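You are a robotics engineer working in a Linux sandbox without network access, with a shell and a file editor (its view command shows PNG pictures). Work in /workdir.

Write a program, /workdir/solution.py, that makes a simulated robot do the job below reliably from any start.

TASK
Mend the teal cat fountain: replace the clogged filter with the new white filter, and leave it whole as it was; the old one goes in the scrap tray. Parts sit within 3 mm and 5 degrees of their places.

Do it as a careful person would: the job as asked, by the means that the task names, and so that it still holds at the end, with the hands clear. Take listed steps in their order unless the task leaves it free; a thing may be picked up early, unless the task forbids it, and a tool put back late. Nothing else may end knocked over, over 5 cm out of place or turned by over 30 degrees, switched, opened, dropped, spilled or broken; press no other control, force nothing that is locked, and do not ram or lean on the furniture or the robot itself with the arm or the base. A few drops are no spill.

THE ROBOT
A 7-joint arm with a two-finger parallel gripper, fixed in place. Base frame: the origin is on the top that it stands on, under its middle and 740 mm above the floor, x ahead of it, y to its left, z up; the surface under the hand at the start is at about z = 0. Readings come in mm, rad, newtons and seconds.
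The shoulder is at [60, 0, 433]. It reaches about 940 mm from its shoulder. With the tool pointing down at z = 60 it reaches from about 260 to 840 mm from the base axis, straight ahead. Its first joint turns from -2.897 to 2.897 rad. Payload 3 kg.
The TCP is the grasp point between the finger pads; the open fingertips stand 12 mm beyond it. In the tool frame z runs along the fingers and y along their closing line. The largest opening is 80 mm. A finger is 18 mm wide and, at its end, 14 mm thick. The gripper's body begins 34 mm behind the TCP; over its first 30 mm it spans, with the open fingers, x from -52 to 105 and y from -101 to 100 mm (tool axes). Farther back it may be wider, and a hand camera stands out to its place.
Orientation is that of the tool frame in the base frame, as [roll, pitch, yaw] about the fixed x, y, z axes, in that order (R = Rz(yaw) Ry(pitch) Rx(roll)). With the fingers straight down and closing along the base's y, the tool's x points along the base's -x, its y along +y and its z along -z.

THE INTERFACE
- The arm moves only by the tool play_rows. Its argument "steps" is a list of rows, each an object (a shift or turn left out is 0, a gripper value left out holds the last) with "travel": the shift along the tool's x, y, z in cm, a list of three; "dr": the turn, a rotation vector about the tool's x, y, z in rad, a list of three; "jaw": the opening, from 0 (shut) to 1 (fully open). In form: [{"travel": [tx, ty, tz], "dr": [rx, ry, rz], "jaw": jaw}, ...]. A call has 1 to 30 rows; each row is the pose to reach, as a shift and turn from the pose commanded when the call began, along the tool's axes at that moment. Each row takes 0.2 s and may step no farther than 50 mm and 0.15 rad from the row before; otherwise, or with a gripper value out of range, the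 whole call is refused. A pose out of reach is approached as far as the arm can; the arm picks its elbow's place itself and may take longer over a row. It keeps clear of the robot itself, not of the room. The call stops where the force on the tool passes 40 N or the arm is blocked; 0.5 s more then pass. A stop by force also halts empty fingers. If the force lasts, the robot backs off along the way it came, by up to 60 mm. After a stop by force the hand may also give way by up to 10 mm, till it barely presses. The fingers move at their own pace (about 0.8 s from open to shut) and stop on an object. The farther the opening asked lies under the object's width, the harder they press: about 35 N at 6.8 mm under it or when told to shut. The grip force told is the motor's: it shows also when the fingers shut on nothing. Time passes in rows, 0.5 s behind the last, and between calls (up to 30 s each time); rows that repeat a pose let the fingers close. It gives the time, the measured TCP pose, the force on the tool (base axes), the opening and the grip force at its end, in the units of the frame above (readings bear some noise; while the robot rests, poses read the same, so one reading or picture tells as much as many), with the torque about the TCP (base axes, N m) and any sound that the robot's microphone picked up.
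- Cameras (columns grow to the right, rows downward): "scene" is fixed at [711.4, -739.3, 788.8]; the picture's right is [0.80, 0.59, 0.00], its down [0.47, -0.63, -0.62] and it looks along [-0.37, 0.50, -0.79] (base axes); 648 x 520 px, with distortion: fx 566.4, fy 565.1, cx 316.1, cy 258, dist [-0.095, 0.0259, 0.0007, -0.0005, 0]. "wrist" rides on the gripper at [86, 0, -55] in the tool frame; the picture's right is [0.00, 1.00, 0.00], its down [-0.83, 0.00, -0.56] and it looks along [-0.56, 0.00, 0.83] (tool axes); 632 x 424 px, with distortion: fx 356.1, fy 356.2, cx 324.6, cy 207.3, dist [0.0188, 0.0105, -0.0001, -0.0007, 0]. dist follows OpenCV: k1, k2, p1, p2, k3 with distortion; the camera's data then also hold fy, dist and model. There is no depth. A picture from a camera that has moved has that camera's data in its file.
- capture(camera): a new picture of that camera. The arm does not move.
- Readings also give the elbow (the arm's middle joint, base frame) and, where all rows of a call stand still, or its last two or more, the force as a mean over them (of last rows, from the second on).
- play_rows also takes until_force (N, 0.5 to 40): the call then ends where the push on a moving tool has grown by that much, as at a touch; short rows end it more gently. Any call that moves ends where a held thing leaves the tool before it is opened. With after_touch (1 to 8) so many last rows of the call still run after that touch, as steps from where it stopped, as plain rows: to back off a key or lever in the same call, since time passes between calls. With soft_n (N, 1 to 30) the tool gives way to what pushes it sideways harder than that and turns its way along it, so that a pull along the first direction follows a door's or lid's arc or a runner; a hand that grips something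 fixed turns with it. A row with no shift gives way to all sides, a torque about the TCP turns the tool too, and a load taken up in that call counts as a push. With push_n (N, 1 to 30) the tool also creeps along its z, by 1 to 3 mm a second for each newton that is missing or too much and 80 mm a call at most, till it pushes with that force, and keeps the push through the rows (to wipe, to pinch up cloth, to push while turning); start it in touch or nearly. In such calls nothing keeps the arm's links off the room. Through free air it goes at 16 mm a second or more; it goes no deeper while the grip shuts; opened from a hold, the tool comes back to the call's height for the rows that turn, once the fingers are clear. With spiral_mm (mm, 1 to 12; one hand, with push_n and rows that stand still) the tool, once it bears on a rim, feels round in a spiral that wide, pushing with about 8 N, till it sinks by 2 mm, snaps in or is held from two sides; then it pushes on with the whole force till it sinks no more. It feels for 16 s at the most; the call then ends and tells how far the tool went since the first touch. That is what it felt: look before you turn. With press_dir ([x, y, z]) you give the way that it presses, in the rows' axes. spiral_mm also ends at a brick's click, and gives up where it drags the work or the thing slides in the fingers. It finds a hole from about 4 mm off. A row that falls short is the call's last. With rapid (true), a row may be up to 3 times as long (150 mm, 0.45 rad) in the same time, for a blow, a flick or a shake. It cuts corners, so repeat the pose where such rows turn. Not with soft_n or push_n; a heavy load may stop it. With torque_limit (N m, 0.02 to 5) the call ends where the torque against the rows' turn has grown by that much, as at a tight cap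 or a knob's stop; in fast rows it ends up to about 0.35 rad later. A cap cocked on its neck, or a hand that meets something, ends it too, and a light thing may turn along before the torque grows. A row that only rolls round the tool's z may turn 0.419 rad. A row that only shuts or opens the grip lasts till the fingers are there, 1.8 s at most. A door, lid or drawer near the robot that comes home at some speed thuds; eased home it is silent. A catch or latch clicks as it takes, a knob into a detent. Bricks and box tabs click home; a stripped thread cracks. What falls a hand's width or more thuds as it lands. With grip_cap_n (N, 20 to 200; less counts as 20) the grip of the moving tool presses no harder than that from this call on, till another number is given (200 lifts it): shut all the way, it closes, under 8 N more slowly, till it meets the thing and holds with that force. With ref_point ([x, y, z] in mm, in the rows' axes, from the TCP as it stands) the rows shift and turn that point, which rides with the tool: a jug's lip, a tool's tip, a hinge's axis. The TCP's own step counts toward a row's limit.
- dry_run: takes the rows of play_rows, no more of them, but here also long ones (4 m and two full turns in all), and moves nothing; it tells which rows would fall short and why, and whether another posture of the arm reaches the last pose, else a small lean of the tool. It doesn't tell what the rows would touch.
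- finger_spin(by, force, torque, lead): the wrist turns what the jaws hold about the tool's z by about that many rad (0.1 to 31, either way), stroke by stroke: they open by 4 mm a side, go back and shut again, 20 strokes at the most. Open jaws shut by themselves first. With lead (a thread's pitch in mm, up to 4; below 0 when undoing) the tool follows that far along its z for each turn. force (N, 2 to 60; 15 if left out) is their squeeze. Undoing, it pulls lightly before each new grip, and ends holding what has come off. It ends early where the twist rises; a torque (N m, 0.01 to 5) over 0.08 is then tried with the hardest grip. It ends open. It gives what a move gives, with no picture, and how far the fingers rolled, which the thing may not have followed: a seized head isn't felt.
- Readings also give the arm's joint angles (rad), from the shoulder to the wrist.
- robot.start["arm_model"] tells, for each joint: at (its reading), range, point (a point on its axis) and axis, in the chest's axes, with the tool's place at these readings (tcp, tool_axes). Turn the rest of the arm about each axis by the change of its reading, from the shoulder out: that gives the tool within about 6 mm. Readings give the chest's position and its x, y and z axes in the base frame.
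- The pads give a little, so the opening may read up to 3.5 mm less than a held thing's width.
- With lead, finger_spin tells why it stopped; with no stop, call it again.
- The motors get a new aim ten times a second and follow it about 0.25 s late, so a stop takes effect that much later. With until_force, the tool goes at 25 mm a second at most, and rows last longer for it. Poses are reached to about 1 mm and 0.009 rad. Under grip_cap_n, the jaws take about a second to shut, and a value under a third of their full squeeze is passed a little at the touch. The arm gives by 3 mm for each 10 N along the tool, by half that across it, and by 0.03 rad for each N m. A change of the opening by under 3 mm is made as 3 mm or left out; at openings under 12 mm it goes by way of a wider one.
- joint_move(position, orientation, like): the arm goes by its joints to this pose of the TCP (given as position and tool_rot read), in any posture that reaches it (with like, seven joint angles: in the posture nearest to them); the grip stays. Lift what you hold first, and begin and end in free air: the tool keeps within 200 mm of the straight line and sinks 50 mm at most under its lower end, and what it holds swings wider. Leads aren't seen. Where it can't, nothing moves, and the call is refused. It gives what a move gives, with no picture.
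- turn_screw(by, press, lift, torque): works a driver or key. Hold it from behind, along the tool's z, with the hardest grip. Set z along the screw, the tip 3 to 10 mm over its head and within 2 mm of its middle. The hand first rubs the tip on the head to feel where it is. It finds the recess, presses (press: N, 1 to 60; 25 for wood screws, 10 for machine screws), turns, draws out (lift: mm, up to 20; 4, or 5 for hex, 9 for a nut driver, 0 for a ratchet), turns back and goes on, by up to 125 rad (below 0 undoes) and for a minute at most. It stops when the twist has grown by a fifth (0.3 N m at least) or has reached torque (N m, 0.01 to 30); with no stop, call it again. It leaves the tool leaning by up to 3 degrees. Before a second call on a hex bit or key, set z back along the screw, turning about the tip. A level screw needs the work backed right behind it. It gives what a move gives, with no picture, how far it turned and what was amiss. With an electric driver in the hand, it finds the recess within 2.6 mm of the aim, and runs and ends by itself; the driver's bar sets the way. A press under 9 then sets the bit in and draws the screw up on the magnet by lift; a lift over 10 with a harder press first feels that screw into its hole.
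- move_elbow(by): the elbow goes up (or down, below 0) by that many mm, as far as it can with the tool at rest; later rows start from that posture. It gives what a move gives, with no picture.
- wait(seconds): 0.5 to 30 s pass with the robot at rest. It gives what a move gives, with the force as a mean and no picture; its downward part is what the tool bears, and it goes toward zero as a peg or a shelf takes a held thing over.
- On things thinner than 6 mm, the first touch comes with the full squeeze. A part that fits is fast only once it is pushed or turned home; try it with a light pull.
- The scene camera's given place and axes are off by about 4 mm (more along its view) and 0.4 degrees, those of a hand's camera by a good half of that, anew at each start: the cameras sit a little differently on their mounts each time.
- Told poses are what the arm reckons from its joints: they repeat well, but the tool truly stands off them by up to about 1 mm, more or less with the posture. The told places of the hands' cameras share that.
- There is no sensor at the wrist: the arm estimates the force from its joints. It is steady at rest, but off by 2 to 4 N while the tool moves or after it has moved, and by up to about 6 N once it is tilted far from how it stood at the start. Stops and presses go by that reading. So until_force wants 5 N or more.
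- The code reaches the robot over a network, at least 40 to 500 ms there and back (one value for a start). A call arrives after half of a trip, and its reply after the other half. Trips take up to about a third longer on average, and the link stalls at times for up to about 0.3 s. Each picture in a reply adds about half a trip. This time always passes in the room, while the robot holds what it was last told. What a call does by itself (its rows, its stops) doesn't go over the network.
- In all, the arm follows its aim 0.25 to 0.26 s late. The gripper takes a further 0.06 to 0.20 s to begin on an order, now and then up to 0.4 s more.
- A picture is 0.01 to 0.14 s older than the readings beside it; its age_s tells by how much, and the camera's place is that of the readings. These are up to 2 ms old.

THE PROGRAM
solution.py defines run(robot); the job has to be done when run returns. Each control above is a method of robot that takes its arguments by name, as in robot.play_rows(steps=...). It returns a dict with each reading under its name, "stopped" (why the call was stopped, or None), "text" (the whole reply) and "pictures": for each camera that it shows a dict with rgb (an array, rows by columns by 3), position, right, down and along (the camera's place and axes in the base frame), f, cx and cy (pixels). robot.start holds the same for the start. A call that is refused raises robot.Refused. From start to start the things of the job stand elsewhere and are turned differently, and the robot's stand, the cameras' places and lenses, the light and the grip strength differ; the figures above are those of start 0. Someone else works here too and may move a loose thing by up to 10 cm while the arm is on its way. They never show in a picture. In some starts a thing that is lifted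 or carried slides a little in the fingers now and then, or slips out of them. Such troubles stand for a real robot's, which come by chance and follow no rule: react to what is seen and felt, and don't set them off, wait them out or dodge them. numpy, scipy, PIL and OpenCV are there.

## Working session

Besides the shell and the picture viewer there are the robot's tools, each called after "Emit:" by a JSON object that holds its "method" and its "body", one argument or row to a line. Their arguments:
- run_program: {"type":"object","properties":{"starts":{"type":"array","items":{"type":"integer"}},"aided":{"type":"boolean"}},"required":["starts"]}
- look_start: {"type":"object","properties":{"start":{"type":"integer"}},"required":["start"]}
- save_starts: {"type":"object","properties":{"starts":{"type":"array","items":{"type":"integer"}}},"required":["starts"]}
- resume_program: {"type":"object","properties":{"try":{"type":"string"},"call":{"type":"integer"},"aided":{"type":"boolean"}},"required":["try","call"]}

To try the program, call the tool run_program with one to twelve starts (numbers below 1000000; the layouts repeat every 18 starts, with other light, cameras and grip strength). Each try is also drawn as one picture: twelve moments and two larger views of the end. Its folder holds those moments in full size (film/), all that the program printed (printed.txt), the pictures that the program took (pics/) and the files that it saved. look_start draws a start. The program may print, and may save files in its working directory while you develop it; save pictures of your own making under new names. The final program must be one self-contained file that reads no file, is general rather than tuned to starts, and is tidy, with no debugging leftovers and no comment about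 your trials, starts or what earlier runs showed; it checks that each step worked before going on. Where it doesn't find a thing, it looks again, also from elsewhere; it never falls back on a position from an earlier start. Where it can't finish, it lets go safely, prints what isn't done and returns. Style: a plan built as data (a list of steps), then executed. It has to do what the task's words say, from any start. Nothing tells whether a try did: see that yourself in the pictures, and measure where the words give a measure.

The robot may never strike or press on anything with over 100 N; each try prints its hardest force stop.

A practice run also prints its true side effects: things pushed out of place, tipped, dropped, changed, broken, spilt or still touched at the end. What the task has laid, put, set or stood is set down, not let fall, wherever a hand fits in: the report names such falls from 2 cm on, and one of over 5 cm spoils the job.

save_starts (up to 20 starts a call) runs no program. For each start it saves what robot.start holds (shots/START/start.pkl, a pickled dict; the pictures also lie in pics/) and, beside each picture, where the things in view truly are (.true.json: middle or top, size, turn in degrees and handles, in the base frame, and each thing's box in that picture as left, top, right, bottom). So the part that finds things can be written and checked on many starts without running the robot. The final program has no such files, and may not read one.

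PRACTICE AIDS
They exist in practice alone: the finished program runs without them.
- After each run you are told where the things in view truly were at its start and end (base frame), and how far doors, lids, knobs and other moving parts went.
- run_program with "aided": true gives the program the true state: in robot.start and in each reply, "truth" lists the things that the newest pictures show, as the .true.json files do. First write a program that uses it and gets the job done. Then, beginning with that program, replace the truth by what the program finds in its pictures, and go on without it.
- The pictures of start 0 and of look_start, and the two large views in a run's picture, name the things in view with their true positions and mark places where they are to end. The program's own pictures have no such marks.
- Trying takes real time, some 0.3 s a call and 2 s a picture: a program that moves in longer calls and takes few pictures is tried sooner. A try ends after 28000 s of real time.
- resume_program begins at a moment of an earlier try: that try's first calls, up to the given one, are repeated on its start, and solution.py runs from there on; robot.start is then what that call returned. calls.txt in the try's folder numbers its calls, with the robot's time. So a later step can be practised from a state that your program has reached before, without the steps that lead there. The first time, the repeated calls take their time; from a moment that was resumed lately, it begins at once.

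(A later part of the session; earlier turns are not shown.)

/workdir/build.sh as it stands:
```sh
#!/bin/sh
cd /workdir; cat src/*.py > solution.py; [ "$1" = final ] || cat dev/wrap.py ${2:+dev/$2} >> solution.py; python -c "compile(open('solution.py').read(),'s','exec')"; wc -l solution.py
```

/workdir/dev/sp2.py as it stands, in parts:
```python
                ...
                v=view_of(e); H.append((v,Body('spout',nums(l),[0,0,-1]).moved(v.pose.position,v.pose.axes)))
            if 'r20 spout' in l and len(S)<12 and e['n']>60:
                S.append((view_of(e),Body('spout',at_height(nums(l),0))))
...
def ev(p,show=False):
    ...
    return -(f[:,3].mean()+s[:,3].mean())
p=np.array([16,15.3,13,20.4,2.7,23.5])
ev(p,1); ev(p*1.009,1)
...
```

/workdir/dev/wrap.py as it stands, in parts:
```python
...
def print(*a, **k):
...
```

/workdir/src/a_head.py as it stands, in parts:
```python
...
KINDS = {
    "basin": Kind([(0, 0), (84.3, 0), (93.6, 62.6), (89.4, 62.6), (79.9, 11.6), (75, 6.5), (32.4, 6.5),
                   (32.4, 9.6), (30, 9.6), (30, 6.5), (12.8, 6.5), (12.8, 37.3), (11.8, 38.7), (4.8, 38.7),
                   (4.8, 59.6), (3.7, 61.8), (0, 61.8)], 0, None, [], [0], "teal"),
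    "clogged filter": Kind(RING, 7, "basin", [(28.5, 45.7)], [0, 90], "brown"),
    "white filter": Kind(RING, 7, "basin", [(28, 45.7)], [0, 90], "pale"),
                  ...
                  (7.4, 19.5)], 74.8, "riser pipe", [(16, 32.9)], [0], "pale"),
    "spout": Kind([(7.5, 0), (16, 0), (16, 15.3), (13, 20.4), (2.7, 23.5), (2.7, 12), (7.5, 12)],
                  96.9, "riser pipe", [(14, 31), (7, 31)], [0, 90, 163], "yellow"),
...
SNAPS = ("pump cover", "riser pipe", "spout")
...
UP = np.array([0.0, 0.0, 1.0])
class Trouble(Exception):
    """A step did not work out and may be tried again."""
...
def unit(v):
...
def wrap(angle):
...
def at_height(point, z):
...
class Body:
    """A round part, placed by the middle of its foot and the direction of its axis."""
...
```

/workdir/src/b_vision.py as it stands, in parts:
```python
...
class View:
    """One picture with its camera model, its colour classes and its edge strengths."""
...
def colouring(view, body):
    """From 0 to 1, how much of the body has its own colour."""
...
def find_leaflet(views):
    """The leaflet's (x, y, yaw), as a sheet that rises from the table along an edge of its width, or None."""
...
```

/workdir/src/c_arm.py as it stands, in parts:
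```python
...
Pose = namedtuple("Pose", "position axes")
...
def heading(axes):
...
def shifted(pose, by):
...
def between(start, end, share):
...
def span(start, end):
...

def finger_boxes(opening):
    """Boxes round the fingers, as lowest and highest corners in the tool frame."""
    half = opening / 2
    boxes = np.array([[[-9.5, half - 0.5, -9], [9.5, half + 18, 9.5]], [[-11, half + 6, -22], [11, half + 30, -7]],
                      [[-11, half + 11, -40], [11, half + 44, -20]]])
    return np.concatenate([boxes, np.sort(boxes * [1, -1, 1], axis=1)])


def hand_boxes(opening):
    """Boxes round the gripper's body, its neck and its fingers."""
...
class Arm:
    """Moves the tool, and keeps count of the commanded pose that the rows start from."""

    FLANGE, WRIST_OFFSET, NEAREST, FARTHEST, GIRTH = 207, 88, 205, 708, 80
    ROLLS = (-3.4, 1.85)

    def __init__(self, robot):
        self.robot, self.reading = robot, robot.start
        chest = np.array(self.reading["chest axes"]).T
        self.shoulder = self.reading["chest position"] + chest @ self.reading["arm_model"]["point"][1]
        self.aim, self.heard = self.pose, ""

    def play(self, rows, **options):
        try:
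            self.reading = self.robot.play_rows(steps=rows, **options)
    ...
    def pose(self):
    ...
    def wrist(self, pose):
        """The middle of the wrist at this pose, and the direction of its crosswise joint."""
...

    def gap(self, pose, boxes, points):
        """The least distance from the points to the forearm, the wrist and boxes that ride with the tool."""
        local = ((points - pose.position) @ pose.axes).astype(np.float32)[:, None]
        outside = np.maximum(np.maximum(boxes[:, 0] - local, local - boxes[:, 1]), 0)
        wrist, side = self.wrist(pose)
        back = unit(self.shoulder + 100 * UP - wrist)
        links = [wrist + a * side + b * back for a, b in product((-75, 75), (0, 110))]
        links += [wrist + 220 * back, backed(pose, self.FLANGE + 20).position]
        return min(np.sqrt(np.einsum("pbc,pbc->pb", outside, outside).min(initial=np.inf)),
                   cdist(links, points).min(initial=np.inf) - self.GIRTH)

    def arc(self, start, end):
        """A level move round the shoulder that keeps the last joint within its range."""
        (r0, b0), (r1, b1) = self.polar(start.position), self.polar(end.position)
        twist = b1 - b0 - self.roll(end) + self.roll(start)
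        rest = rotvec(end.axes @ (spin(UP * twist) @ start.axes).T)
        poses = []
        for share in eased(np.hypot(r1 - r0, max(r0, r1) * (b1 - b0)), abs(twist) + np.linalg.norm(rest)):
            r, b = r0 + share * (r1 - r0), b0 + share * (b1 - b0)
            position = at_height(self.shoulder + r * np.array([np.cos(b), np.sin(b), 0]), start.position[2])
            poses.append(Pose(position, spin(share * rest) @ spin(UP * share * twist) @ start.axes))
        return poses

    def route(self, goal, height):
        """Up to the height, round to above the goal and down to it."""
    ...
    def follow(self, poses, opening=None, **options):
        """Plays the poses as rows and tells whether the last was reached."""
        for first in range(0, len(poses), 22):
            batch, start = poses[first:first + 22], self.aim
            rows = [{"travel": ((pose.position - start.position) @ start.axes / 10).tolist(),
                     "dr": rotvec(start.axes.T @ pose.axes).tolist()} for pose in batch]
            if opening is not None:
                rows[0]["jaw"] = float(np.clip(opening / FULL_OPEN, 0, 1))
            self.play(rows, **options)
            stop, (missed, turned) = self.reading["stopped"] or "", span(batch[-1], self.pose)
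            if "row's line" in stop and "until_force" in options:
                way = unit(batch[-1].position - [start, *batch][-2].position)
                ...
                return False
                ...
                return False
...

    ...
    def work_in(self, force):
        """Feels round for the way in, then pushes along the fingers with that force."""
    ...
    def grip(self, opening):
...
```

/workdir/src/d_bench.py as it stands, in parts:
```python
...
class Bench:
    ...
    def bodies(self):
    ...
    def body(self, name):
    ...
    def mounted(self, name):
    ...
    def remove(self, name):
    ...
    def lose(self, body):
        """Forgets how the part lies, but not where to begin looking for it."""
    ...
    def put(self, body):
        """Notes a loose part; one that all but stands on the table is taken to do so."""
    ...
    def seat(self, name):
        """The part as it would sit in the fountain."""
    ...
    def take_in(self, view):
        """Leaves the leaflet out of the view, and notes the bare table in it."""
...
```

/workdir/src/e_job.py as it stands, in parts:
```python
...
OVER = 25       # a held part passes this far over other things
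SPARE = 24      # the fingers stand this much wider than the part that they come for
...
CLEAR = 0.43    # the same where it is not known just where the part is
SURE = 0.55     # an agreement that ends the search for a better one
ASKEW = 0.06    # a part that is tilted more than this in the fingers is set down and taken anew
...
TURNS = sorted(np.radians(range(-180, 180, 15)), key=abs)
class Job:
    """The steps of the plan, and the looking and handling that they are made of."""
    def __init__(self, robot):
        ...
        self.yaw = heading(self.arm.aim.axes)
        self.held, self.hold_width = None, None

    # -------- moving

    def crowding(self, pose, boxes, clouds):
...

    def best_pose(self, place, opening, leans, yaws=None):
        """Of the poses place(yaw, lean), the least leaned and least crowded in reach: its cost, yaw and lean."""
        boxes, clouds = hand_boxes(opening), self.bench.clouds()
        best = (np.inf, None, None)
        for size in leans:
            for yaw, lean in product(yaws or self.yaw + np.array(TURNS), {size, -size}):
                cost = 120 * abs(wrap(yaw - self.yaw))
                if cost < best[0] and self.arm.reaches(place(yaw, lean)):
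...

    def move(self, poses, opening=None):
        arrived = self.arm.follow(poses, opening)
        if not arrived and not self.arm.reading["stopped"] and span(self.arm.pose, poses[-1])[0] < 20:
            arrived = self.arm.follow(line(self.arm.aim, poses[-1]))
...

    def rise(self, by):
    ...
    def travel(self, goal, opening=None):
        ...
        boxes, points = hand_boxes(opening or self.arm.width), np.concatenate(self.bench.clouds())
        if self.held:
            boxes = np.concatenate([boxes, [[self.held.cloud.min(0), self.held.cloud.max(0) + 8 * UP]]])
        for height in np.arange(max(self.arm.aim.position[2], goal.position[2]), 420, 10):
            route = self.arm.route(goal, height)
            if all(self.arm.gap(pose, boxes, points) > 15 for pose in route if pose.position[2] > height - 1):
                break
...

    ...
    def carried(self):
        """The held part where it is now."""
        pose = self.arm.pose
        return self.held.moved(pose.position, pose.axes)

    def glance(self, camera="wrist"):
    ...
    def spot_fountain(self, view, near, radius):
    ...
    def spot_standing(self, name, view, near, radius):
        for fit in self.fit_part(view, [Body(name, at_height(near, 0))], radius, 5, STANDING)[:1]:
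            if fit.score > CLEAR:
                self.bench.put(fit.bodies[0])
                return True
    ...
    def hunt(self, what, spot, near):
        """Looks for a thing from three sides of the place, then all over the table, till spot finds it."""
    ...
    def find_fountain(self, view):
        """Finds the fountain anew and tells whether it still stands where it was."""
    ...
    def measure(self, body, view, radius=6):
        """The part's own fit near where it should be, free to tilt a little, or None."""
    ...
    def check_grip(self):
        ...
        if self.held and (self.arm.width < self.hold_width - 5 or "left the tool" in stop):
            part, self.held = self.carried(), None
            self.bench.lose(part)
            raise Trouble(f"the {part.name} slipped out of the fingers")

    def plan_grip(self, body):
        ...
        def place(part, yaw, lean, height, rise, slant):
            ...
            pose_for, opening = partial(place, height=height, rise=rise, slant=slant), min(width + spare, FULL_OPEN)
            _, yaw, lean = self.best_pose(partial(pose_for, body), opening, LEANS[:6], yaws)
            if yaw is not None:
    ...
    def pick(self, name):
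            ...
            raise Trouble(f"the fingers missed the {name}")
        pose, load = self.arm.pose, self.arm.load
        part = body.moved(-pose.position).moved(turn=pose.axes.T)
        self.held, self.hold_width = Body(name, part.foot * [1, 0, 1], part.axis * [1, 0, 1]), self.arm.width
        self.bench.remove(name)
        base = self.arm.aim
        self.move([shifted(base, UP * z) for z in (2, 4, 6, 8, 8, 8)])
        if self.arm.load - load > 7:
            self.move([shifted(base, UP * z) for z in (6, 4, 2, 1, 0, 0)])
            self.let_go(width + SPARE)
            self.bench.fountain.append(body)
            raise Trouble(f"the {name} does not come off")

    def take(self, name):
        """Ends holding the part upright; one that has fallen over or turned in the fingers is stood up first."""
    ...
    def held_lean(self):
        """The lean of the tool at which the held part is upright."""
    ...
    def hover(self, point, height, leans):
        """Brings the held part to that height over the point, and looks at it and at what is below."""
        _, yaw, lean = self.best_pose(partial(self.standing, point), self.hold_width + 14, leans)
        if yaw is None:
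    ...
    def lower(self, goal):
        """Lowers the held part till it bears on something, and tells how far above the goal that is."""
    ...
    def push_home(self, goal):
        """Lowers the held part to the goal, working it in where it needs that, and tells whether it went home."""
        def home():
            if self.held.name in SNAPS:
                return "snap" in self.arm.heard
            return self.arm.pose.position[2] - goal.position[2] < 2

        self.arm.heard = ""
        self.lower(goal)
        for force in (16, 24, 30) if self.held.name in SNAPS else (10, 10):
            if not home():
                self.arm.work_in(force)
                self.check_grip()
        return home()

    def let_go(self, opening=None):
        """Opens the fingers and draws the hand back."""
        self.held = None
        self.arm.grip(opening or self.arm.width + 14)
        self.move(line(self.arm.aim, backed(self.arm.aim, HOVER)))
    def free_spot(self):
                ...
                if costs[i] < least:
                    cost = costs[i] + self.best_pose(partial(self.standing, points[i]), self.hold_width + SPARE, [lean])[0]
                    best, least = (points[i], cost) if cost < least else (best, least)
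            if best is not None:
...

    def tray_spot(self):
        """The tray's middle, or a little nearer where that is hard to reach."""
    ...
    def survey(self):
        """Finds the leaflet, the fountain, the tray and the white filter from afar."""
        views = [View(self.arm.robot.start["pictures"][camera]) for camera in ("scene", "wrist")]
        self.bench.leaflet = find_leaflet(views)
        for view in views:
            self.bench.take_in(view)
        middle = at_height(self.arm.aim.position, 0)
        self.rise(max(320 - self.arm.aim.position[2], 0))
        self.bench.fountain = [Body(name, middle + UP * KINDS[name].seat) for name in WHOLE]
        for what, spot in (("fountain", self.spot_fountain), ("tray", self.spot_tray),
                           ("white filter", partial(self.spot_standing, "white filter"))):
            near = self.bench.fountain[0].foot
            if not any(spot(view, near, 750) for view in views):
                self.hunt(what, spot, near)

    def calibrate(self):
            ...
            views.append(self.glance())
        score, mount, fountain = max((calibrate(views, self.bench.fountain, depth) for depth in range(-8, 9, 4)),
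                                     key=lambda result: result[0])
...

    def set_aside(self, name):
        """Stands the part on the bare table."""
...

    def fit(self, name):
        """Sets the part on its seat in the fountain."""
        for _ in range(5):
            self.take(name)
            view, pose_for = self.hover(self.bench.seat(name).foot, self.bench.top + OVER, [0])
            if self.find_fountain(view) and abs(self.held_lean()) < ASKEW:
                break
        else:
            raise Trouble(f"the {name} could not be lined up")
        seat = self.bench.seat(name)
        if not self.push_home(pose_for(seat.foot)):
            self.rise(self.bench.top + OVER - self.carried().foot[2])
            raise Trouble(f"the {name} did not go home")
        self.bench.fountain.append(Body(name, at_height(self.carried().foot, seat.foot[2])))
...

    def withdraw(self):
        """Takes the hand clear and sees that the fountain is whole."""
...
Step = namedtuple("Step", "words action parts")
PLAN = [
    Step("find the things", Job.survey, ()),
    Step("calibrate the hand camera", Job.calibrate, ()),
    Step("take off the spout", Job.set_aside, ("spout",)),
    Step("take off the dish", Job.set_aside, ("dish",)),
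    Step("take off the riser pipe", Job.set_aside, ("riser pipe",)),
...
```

```bash
cd /workdir && sed -i "s/if 'r20 spout' in l and len(S)<12/if 'r20 spout [' in l and 'tilt' in l and len(S)<12/" dev/sp2.py && time PYTHONPATH=$PYTHONPATH:dev python dev/sp2.py
```

```text
23 11
[16.  15.3 13.  20.4  2.7 23.5] held [ 0.4   0.05 13.52  0.62] [0.4  0.39 1.04 0.04] stand [-0.17 -0.28  0.67  0.83] [0.07 0.2  0.32 0.04]
[16.14 15.44 13.12 20.58  2.72 23.71] held [-0.36  0.06 14.13  0.62] [0.4  0.38 1.06 0.04] stand [ 0.24  0.36 -0.35  0.83] [0.19 0.18 0.32 0.04]
[16.  15.3 13.  20.4  2.7 23.5] held [ 0.4   0.05 13.52  0.62] [0.4  0.39 1.04 0.04] stand [-0.17 -0.28  0.67  0.83] [0.07 0.2  0.32 0.04]
[16.  15.7 13.  20.4  2.7 23.5] held [ 0.62  0.05 13.47  0.65] [0.48 0.39 1.03 0.05] stand [-0.18 -0.31  0.67  0.84] [0.08 0.23 0.32 0.04]
[16.  15.7 12.8 20.6  2.7 23.7] held [ 0.58  0.04 13.57  0.7 ] [0.51 0.38 1.   0.05] stand [-0.24 -0.44  0.73  0.82] [0.11 0.3  0.3  0.04]
real	0m22.926s
user	0m22.937s
sys	0m0.168s
```

```bash
cd /workdir && python - <<'E'
s=open('dev/sp2.py').read()
s=s[:s.index("p=np.array([16,")]+"""
for p in ([16.1,15.8,12.9,20.7,2.7,23.8],[16.1,15.7,12.9,20.6,2.7,23.8],[16.1,15.8,12.8,20.8,2.7,24],[16.15,15.8,12.9,20.7,2.7,23.9],[16.1,16,12.9,20.7,2.9,24],[16.1,15.6,12.7,20.9,2.6,23.9]): ev(np.array(p),1)
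"""
open('/tmp/sp3.py','w').write(s)
E
PYTHONPATH=$PYTHONPATH:dev python /tmp/sp3.py
```

```text
23 11
[16.1 15.8 12.9 20.7  2.7 23.8] held [ 0.07  0.05 13.95  0.7 ] [0.5  0.38 1.01 0.05] stand [0.02 0.06 0.   0.83] [0.09 0.08 0.3  0.04]
[16.1 15.7 12.9 20.6  2.7 23.8] held [ 0.19  0.04 13.81  0.69] [0.51 0.38 1.02 0.05] stand [0.02 0.03 0.13 0.83] [0.08 0.09 0.29 0.04]
[16.1 15.8 12.8 20.8  2.7 24. ] held [-0.    0.05 14.06  0.7 ] [0.54 0.37 1.03 0.04] stand [0.02 0.04 0.   0.8 ] [0.1  0.09 0.3  0.04]
[16.15 15.8  12.9  20.7   2.7  23.9 ] held [-0.07  0.05 14.03  0.7 ] [0.53 0.37 1.03 0.05] stand [ 0.11  0.15 -0.22  0.82] [0.12 0.09 0.28 0.04]
[16.1 16.  12.9 20.7  2.9 24. ] held [ 0.12  0.05 14.02  0.68] [0.57 0.37 1.03 0.05] stand [ 0.    0.04 -0.04  0.81] [0.1  0.1  0.31 0.05]
[16.1 15.6 12.7 20.9  2.6 23.9] held [-0.1   0.04 14.05  0.64] [0.5  0.39 1.05 0.04] stand [0.04 0.03 0.13 0.77] [0.09 0.08 0.31 0.03]
```

```bash
cd /workdir && cp -r src /tmp/src_v2 && python - <<'E'
import re
def sub(f,a,b):
    s=open(f).read(); assert s.count(a)==1,(f,a,s.count(a)); open(f,'w').write(s.replace(a,b))
A,C,D,J='src/a_head.py','src/c_arm.py','src/d_bench.py','src/e_job.py'
sub(A,"[(7.5, 0), (16, 0), (16, 15.3), (13, 20.4), (2.7, 23.5), (2.7, 12), (7.5, 12)]","[(7.5, 0), (16.1, 0), (16.1, 15.8), (12.9, 20.7), (2.7, 23.8), (2.7, 12), (7.5, 12)]")
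sub(A,"[(28.5, 45.7)]","[(30, 45.7)]")
# arm
sub(C,'''def finger_boxes(opening):''','''def stepped(poses, length, turn):
    """The poses after the first, with more put in so that no step is longer than length and turn."""
    steps = []
    for here, there in zip(poses, poses[1:]):
        count = int(np.ceil(max(*np.divide(span(here, there), (length, turn)), 0.1)))
        steps += [between(here, there, (k + 1) / count) for k in range(count)]
    return steps


def finger_boxes(opening):''')
sub(C,'''    def gap(self, pose''','''    def spaced(self, pose):
        """The pose, moved outward if the wrist would come too near the shoulder."""
        offset = self.wrist(pose)[0] - self.shoulder
        lack = np.sqrt(max(self.NEAREST ** 2 - offset[2] ** 2, 0)) - np.linalg.norm(offset[:2])
        return shifted(pose, max(lack, 0) * unit(at_height(offset, 0)))

    def gap(self, pose''')
sub(C,'''        for first in range(0, len(poses), 22):''','''        poses = stepped([self.aim, *poses], 48, 0.145)
        for first in range(0, len(poses), 22):''')
sub(C,'''        poses = []
        for here, there in ((self.aim, start), (start, goal)):
            length, turn = span(here, there)
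            count = int(np.ceil(max(length / pace, turn / 0.03, 0.1)))
            poses += [between(here, there, (k + 1) / count) for k in range(count)]
        self.follow(poses, opening, until_force=force)
''','''        self.follow(stepped([self.aim, start, goal], pace, 0.03), opening, until_force=force)

    def press(self, force):
        """Pushes straight down from a touch with about that force, and eases off."""
        touch = Pose(at_height(self.aim.position, self.pose.position[2]), self.aim.axes)
        self.follow([shifted(touch, -UP * force * self.GIVE)] * 3 + [touch] * 2)
''')
sub(C,'''    ROLLS = (-3.4, 1.85)
''','''    ROLLS = (-3.4, 1.85)
    GIVE = 0.3
''')
# job
sub(J,'''        self.held, self.hold_width = None, None
''','''        self.held, self.hold_width = None, None
        self.turned = dict.fromkeys(KINDS, 0.0)
        self.first_views = [View(robot.start["pictures"][camera]) for camera in ("scene", "wrist")]
''')
sub(J,'''    def best_pose(self, place, opening, leans, yaws=None):
        """Of the poses place(yaw, lean), the least leaned and least crowded in reach: its cost, yaw and lean."""
        boxes, clouds = hand_boxes(opening), self.bench.clouds()
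''','''    def best_pose(self, name, place, opening, leans, yaws=None):
        """Of the poses place(yaw, lean), the least leaned and least crowded in reach: its cost, yaw and lean.

        The yaw that brings the named part back turned as it was at first is liked best.
        """
        boxes, clouds = hand_boxes(opening), self.bench.clouds()
        liked = -self.turned[name] if self.held else self.yaw + self.turned[name]
''')
sub(J,"product(yaws or self.yaw + np.array(TURNS), {size, -size})","product(yaws or liked + np.array(TURNS), {size, -size})")
sub(J,"cost = 120 * abs(wrap(yaw - self.yaw))","cost = 120 * abs(wrap(yaw - liked))")
sub(J,"self.best_pose(partial(pose_for, body), opening","self.best_pose(body.name, partial(pose_for, body), opening")
sub(J,"self.best_pose(partial(self.standing, point), self.hold_width + 14, leans)","self.best_pose(self.held.name, partial(self.standing, point), self.hold_width + 14, leans)")
sub(J,'''                    cost = costs[i] + self.best_pose(partial(self.standing, points[i]), self.hold_width + SPARE, [lean])[0]
''','''                    place = partial(self.standing, points[i])
                    cost = costs[i] + self.best_pose(self.held.name, place, self.hold_width + SPARE, [lean])[0]
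''')
sub(J,'''        arrived = self.arm.follow(poses, opening)
''','''        poses = [self.arm.spaced(pose) for pose in poses]
        arrived = self.arm.follow(poses, opening)
''')
sub(J,'''            route = self.arm.route(goal, height)
''','''            route = [self.arm.spaced(pose) for pose in self.arm.route(goal, height)]
''')
sub(J,'''            part, self.held = self.carried(), None
            self.bench.lose(part)
''','''            part, self.held = self.carried(), None
            self.turned[part.name] = 0.0
            self.bench.lose(part)
''')
sub(J,'''        pose, load = self.arm.pose, self.arm.load
        part =''','''        pose = self.arm.pose
        part =''')
sub(J,'''        self.bench.remove(name)
        base = self.arm.aim
        self.move([shifted(base, UP * z) for z in (2, 4, 6, 8, 8, 8)])
        if self.arm.load - load > 7:
            self.move([shifted(base, UP * z) for z in (6, 4, 2, 1, 0, 0)])
            self.let_go(width + SPARE)
            self.bench.fountain.append(body)
            raise Trouble(f"the {name} does not come off")
''','''        self.turned[name] -= heading(pose.axes)
        self.bench.remove(name)
        if not self.draw_off():
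            self.let_go(width + SPARE)
            self.bench.fountain.append(body)
            raise Trouble(f"the {name} does not come off")

    def draw_off(self):
        """Lifts the held part a little and tells whether it came free; if not, the hand goes back."""
        base, load = self.arm.aim, self.arm.load
        self.move([shifted(base, UP * z) for z in (2, 4, 6, 8, 8, 8)])
        if self.arm.load - load < 7:
            return True
        self.move([shifted(base, UP * z) for z in (6, 4, 2, 1, 0, 0)])
        return False
''')
sub(J,'''        def home():
            if self.held.name in SNAPS:
                return "snap" in self.arm.heard
            return self.arm.pose.position[2] - goal.position[2] < 2

        self.arm.heard = ""
        self.lower(goal)
        for force in (16, 24, 30) if self.held.name in SNAPS else (10, 10):
            if not home():
                self.arm.work_in(force)
                self.check_grip()
        return home()
''','''        def short():
            return self.arm.pose.position[2] - goal.position[2]

        def home():
            return "snap" in self.arm.heard if self.held.name in SNAPS else short() < 2

        self.arm.heard = ""
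        self.lower(goal)
        for force in (17, 23, 30) if self.held.name in SNAPS else (10, 10):
            if not home():
                push = self.arm.work_in if short() > 3 else self.arm.press
                push(force)
                self.check_grip()
        return home()
''')
sub(J,'''        self.held = None
        self.arm.grip(opening or''','''        if self.held:
            self.turned[self.held.name] += heading(self.arm.pose.axes)
        self.held = None
        self.arm.grip(opening or''')
sub(J,'''            if fit.score > CLEAR:
                self.bench.put(fit.bodies[0])''','''            if fit.score > SURE and colouring(view, fit.bodies[0]) > 0.7:
                self.bench.put(fit.bodies[0])''')
sub(J,'''        """Finds the leaflet, the fountain, the tray and the white filter from afar."""
        views = [View(self.arm.robot.start["pictures"][camera]) for camera in ("scene", "wrist")]
        self.bench.leaflet = find_leaflet(views)
        for view in views:
            self.bench.take_in(view)
''','''        """Finds the leaflet, the bare table and the fountain from afar."""
        self.bench.leaflet = find_leaflet(self.first_views)
        for view in self.first_views:
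            self.bench.take_in(view)
''')
sub(J,'''        for what, spot in (("fountain", self.spot_fountain), ("tray", self.spot_tray),
                           ("white filter", partial(self.spot_standing, "white filter"))):
            near = self.bench.fountain[0].foot
            if not any(spot(view, near, 750) for view in views):
                self.hunt(what, spot, near)
''','''        if not any(self.spot_fountain(view, middle, 750) for view in self.first_views):
            self.hunt("fountain", self.spot_fountain, middle)
''')
sub(J,'''        score, mount, fountain = max(''','''        self.spot_fountain(views[1], basin, 130)
        score, mount, fountain = max(''')
sub(J,'''    def set_aside(self, name):''','''    def find_supplies(self):
        """Finds the tray and the white filter."""
        views, near = [self.glance("scene"), *self.first_views], self.bench.fountain[0].foot
        for what, spot in (("tray", self.spot_tray), ("white filter", partial(self.spot_standing, "white filter"))):
            if not any(spot(view, near, 750) for view in views):
                self.hunt(what, spot, near)

    def set_aside(self, name):''')
sub(J,'''    Step("find the things", Job.survey, ()),
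    Step("calibrate the hand camera", Job.calibrate, ()),
''','''    Step("find the fountain", Job.survey, ()),
    Step("calibrate the hand camera", Job.calibrate, ()),
    Step("find the tray and the white filter", Job.find_supplies, ()),
''')
sub(J,'''        if not self.push_home(pose_for(seat.foot)):
''','''        if not self.push_home(pose_for(seat.foot)) and self.draw_off():
''')
E
grep -n "draw_off\|self.arm.load" src/e_job.py; cat dev/x4.py | head -60
```

```text
267:        if not self.draw_off():
272:    def draw_off(self):
274:        base, load = self.arm.aim, self.arm.load
276:        if self.arm.load - load < 7:
462:        if not self.push_home(pose_for(seat.foot)) and self.draw_off():

def run(robot):
    arm = Arm(_Rec(robot)); A = arm.aim.axes; c = np.array([293.0, 361.6, 0])
    def at(p, z, op=None): arm.follow(line(arm.aim, Pose(at_height(p, z), A)), op)
    for name, z, op, spot, zs in (('spout', 111, 55, (401, 216), 14), ('dish', 90.8, 57, (528, 306), 16), ('riser', 89, 37, (150, 250), 42), ('cover', 36, 80, (300, 180), 29)):
        at(c, z + 40, op); arm.feel(arm.aim, Pose(at_height(c, z), A), op); arm.heard = ''; arm.grip(0)
        print(name, 'grip', arm.heard, arm.width)
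        z0 = arm.pose.position[2]; f0 = arm.reading['ft_force'][2]; fs = []
        for k in range(10 * (name != 'dish')):
            arm.play([dict(travel=[0, 0, -0.08])] * 3); fs.append(round(f0 - arm.reading['ft_force'][2], 1))
            if arm.heard or arm.pose.position[2] - z0 > 2.5: break
        print(name, fs, arm.heard, arm.pose.position[2] - z0)
        if name != 'dish' and 'pop' not in arm.heard: return
        arm.aim = Pose(arm.pose.position, A)
        at(c, 160); at(spot, 160); at(spot, zs + 5); arm.feel(arm.aim, Pose(at_height(spot, zs - 4), A)); arm.grip(op); at(spot, 160); at(c, 160)
```

```bash
cd /workdir && grep -n -B3 -A4 "push_n" runs/022_start3/trace.txt | cut -c1-420 | tail -32
```

```text
188-  #108 t259  n22 {'until_force': 6} p [143.1, 520.7, 64.1] rot [-3.14, 0.0, -1.7] q [ 1.3  0.7  0.1  2.2 -0.2  0.2  0.1] F [ 1.9 -1.  -0.1] w 56.4  
189-  #109 t263  n13 {'until_force': 6} p [143.5, 521.0, 37.3] rot [-3.14, 0.0, -1.7] q [ 1.3  0.8  0.1  2.2 -0.2  0.2  0.1] F [ 1.3 -0.5  0.1] w 56.4 stopped in row 13: touch 
190-    lower short 1.5 0.0s
191:  #110 t271  n1 {'push_n': 16, 'spiral_mm': 3} p [143.7, 519.5, 36.1] rot [3.14, 0.0, -1.69] q [ 1.3  0.8  0.1  2.2 -0.2  0.2  0.1] F [ 0.8 -1.4  1.4] w 56.4 stopped in row 1: it sank and bears again, or is held from two sides; the commanded pose is now the measured one {'the tool went since the first touch': [0.3, -1.7, -1.1], 'heard': 'snap'}
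192-  #111 t272  n2  p [143.7, 519.5, 36.0] rot [3.14, 0.0, -1.69] q [ 1.3  0.8  0.1  2.2 -0.2  0.2  0.1] F [ 0.8 -1.5  0.9] w 70.4  
193-  #112 t274  n3  p [143.8, 519.5, 86.3] rot [3.14, 0.01, -1.69] q [ 1.3  0.6  0.1  2.2 -0.2  0.3  0.1] F [ 1.3 -0.8  0.9] w 70.4  
194-  #113 pic wrist
195-    search n1 r20 basin [143.8 519.1   0.4] tilt 0.0 head 143 col 0.73 [0.58, 0.55, 0.46] 0.3s
--
210-    search n1 r20 basin [144.  519.1   0.1] tilt 0.0 head 116 col 0.68 [0.69, 0.69, 0.69] 0.2s
211-  #123 t297  n19 {'until_force': 6} p [143.9, 520.2, 89.8] rot [3.14, 0.0, -1.7] q [ 1.3  0.6  0.   2.2 -0.1  0.3  0. ] F [ 1.4 -1.9  0.9] w 13.3 stopped in row 19: touch 
212-    lower short 1.3 0.0s
213:  #124 t303  n1 {'push_n': 16, 'spiral_mm': 3} p [143.8, 519.2, 88.5] rot [3.14, 0.02, -1.7] q [ 1.3  0.6  0.   2.2 -0.1  0.3  0. ] F [ 0.8 -1.   2.6] w 13.3 stopped in row 1: it sank and bears again, or is held from two sides; the commanded pose is now the measured one {'the tool went since the first touch': [-0.1, -1.3, -1.1], 'heard': 'snap'}
214-  #125 t304  n2  p [143.8, 519.2, 88.4] rot [3.14, 0.02, -1.7] q [ 1.3  0.6  0.   2.2 -0.1  0.3  0. ] F [ 1.3 -2.2  1.4] w 27.3  
215-  #126 t305  n3  p [143.7, 517.8, 138.6] rot [3.14, 0.02, -1.7] q [ 1.3  0.5  0.1  2.3 -0.1  0.3  0. ] F [ 1.5 -0.9 -0.5] w 27.3  
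216-  #127 pic wrist
217-    search n1 r20 basin [144.  519.    0.3] tilt 0.0 head -59 col 0.73 [0.7, 0.7, 0.7] 0.4s
--
255-  #151 t356  n17 {'until_force': 6} p [144.4, 519.1, 120.8] rot [3.14, -0.0, -1.7] q [ 1.3  0.5  0.1  2.3 -0.1  0.3  0. ] F [ 2.3 -0.9  0.6] w 31.3 stopped in row 14: touch 
256-  #152 t358  n6 {'until_force': 9} p [144.4, 519.1, 120.7] rot [3.14, -0.0, -1.7] q [ 1.3  0.5  0.1  2.3 -0.1  0.3  0. ] F [ 1.  -1.3  1.9] w 31.3 stopped in row 3: touch 
257-    lower short 9.8 0.0s
258:  #153 t362  n1 {'push_n': 16, 'spiral_mm': 3} p [143.8, 518.2, 111.0] rot [3.14, 0.0, -1.7] q [ 1.3  0.6  0.1  2.3 -0.1  0.3  0. ] F [ 0.9 -0.5  1.2] w 31.3 stopped in row 1: it sank and bears again, or is held from two sides; the commanded pose is now the measured one {'the tool went since the first touch': [-0.6, -0.8, -9.7], 'heard': 'snap'}
259-  #154 t363  n2  p [143.8, 518.2, 110.9] rot [3.14, 0.0, -1.7] q [ 1.3  0.6  0.1  2.3 -0.1  0.3  0. ] F [ 0.8 -0.8  0. ] w 45.3  
260-  #155 t364  n3  p [143.8, 518.3, 161.2] rot [3.14, 0.0, -1.7] q [ 1.3  0.4  0.1  2.3 -0.1  0.4  0. ] F [ 1.  -2.1  1. ] w 45.3  
261-  #156 pic wrist
262-    search n1 r20 basin [144.  518.5   0.1] tilt 0.0 head -43 col 0.18 [0.77, 0.73, 0.72] 0.4s
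```

```bash
cd /workdir && grep -H -B2 -A1 "left the tool" runs/*/trace.txt | cut -c1-330 | sed 's/rot \[[^]]*\] q \[[^]]*\]//' | head -60
```

```text
runs/019_start30/trace.txt-  #25 t62  n11 {'until_force': 6.0} p [452.9, 85.0, 91.0]  F [ 0.4 -1.4  0.1] w 56.5  
runs/019_start30/trace.txt-  #26 t65  n2  p [452.9, 85.0, 91.0]  F [ 0.4 -1.4  0.2] w 33.8  
runs/019_start30/trace.txt:  #27 t66  n4  p [452.7, 84.3, 149.2]  F [-1.3 -1.6 -0.3] w 24.1 stopped in row 4: the held thing left the tool; the commanded pose is now the measured one 
runs/019_start30/trace.txt-set_aside ('dish',): the dish slipped out of the fingers
--
runs/022_start16/trace.txt-  #40 t88  n6  p [259.0, 449.9, 97.6]  F [0.1 0.1 1. ] w 13.3  {'heard': 'pop'}
runs/022_start16/trace.txt-    free_spot (array([599.8, 419.8,   0. ]), np.float64(0.0)) 0.0s
runs/022_start16/trace.txt:  #41 t91  n22  p [384.8, 464.5, 136.1]  F [ 0.5  1.  -0.3] w 0.0 stopped in row 10: the held thing left the tool; the commanded pose is now the measured one 
runs/022_start16/trace.txt-While trying to take off the riser pipe: the riser pipe slipped out of the fingers.
```

```bash
cd /workdir && python - <<'E'
def sub(f,a,b):
    s=open(f).read(); assert s.count(a)==1,(f,a,s.count(a)); open(f,'w').write(s.replace(a,b))
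J='src/e_job.py'
s=open(J).read()
a=s.index("    def fit(self, name):"); b=s.index("    def withdraw(self):")
s=s[:a]+'''    def fit(self, name):
        """Sets the part on its seat in the fountain and sees that it sits right."""
        if not self.bench.mounted(name):
            self.insert(name)
        view = self.glance()
        self.find_fountain(view)
        seat, part = self.bench.seat(name), self.measure(self.bench.body(name), view)
        if part is None or np.linalg.norm(part.middle - seat.middle) > 3 or part.tilt > 0.08:
            self.bench.lose(seat)
            raise Trouble(f"the {name} does not sit right")
        self.bench.fountain[-1] = Body(name, at_height(part.middle, seat.foot[2]))

'''+s[b:]
s=s.replace('''    def tray_spot(self):''','''    def insert(self, name):
        """Lines the part up over its seat, pushes it home and lets go."""
        for _ in range(5):
            self.take(name)
            view, pose_for = self.hover(self.bench.seat(name).foot, self.bench.top + OVER, [0])
            if self.find_fountain(view) and abs(self.held_lean()) < ASKEW:
                break
        else:
            raise Trouble(f"the {name} could not be lined up")
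        seat = self.bench.seat(name)
        if not self.push_home(pose_for(seat.foot)) and self.draw_off():
            self.rise(self.bench.top + OVER - self.carried().foot[2])
            raise Trouble(f"the {name} did not go home")
        self.bench.fountain.append(Body(name, at_height(self.carried().foot, seat.foot[2])))
        self.let_go()

    def tray_spot(self):''')
open(J,'w').write(s)
E
cat > dev/x5.py <<'E'

# ---- artificial drops
import sys as _sys
_drops, _now = {}, [None, None]
_attempt2 = attempt
def attempt(job, step):
    _now[:] = job, step.words
    return _attempt2(job, step)
_move = Job.move
def _dropping(self, poses, opening=None):
    words = _now[1]
    if self.held and words in _drops and _sys._getframe(1).f_code.co_name == 'travel':
        share = _drops.pop(words)
        k = max(1, int(share * len(poses)))
        _move(self, poses[:k])
        print('DROP', self.held.name, self.carried().foot, 'fountain', self.bench.fountain[0].foot)
        self.arm.grip(min(80, self.arm.width + 12)); self.arm.follow([self.arm.aim] * 3); self.arm.grip(0)
        self.arm.reading = dict(self.arm.reading, stopped='the held thing left the tool')
        self.check_grip()
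    return _move(self, poses, opening)
Job.move = _dropping
_run2 = run
def run(robot):
    rng = np.random.default_rng(int(np.asarray(robot.start['pictures']['scene']['rgb']).sum()))
    steps = [s.words for s in PLAN if s.parts]
    for i in rng.choice(len(steps), 2, replace=False):
        _drops[steps[i]] = round(float(rng.uniform(0.1, 1.0)), 2)
    print(' DROPS', _drops)
    _run2(robot)
E
./build.sh dev x5.py
```

```text
1438 solution.py
```

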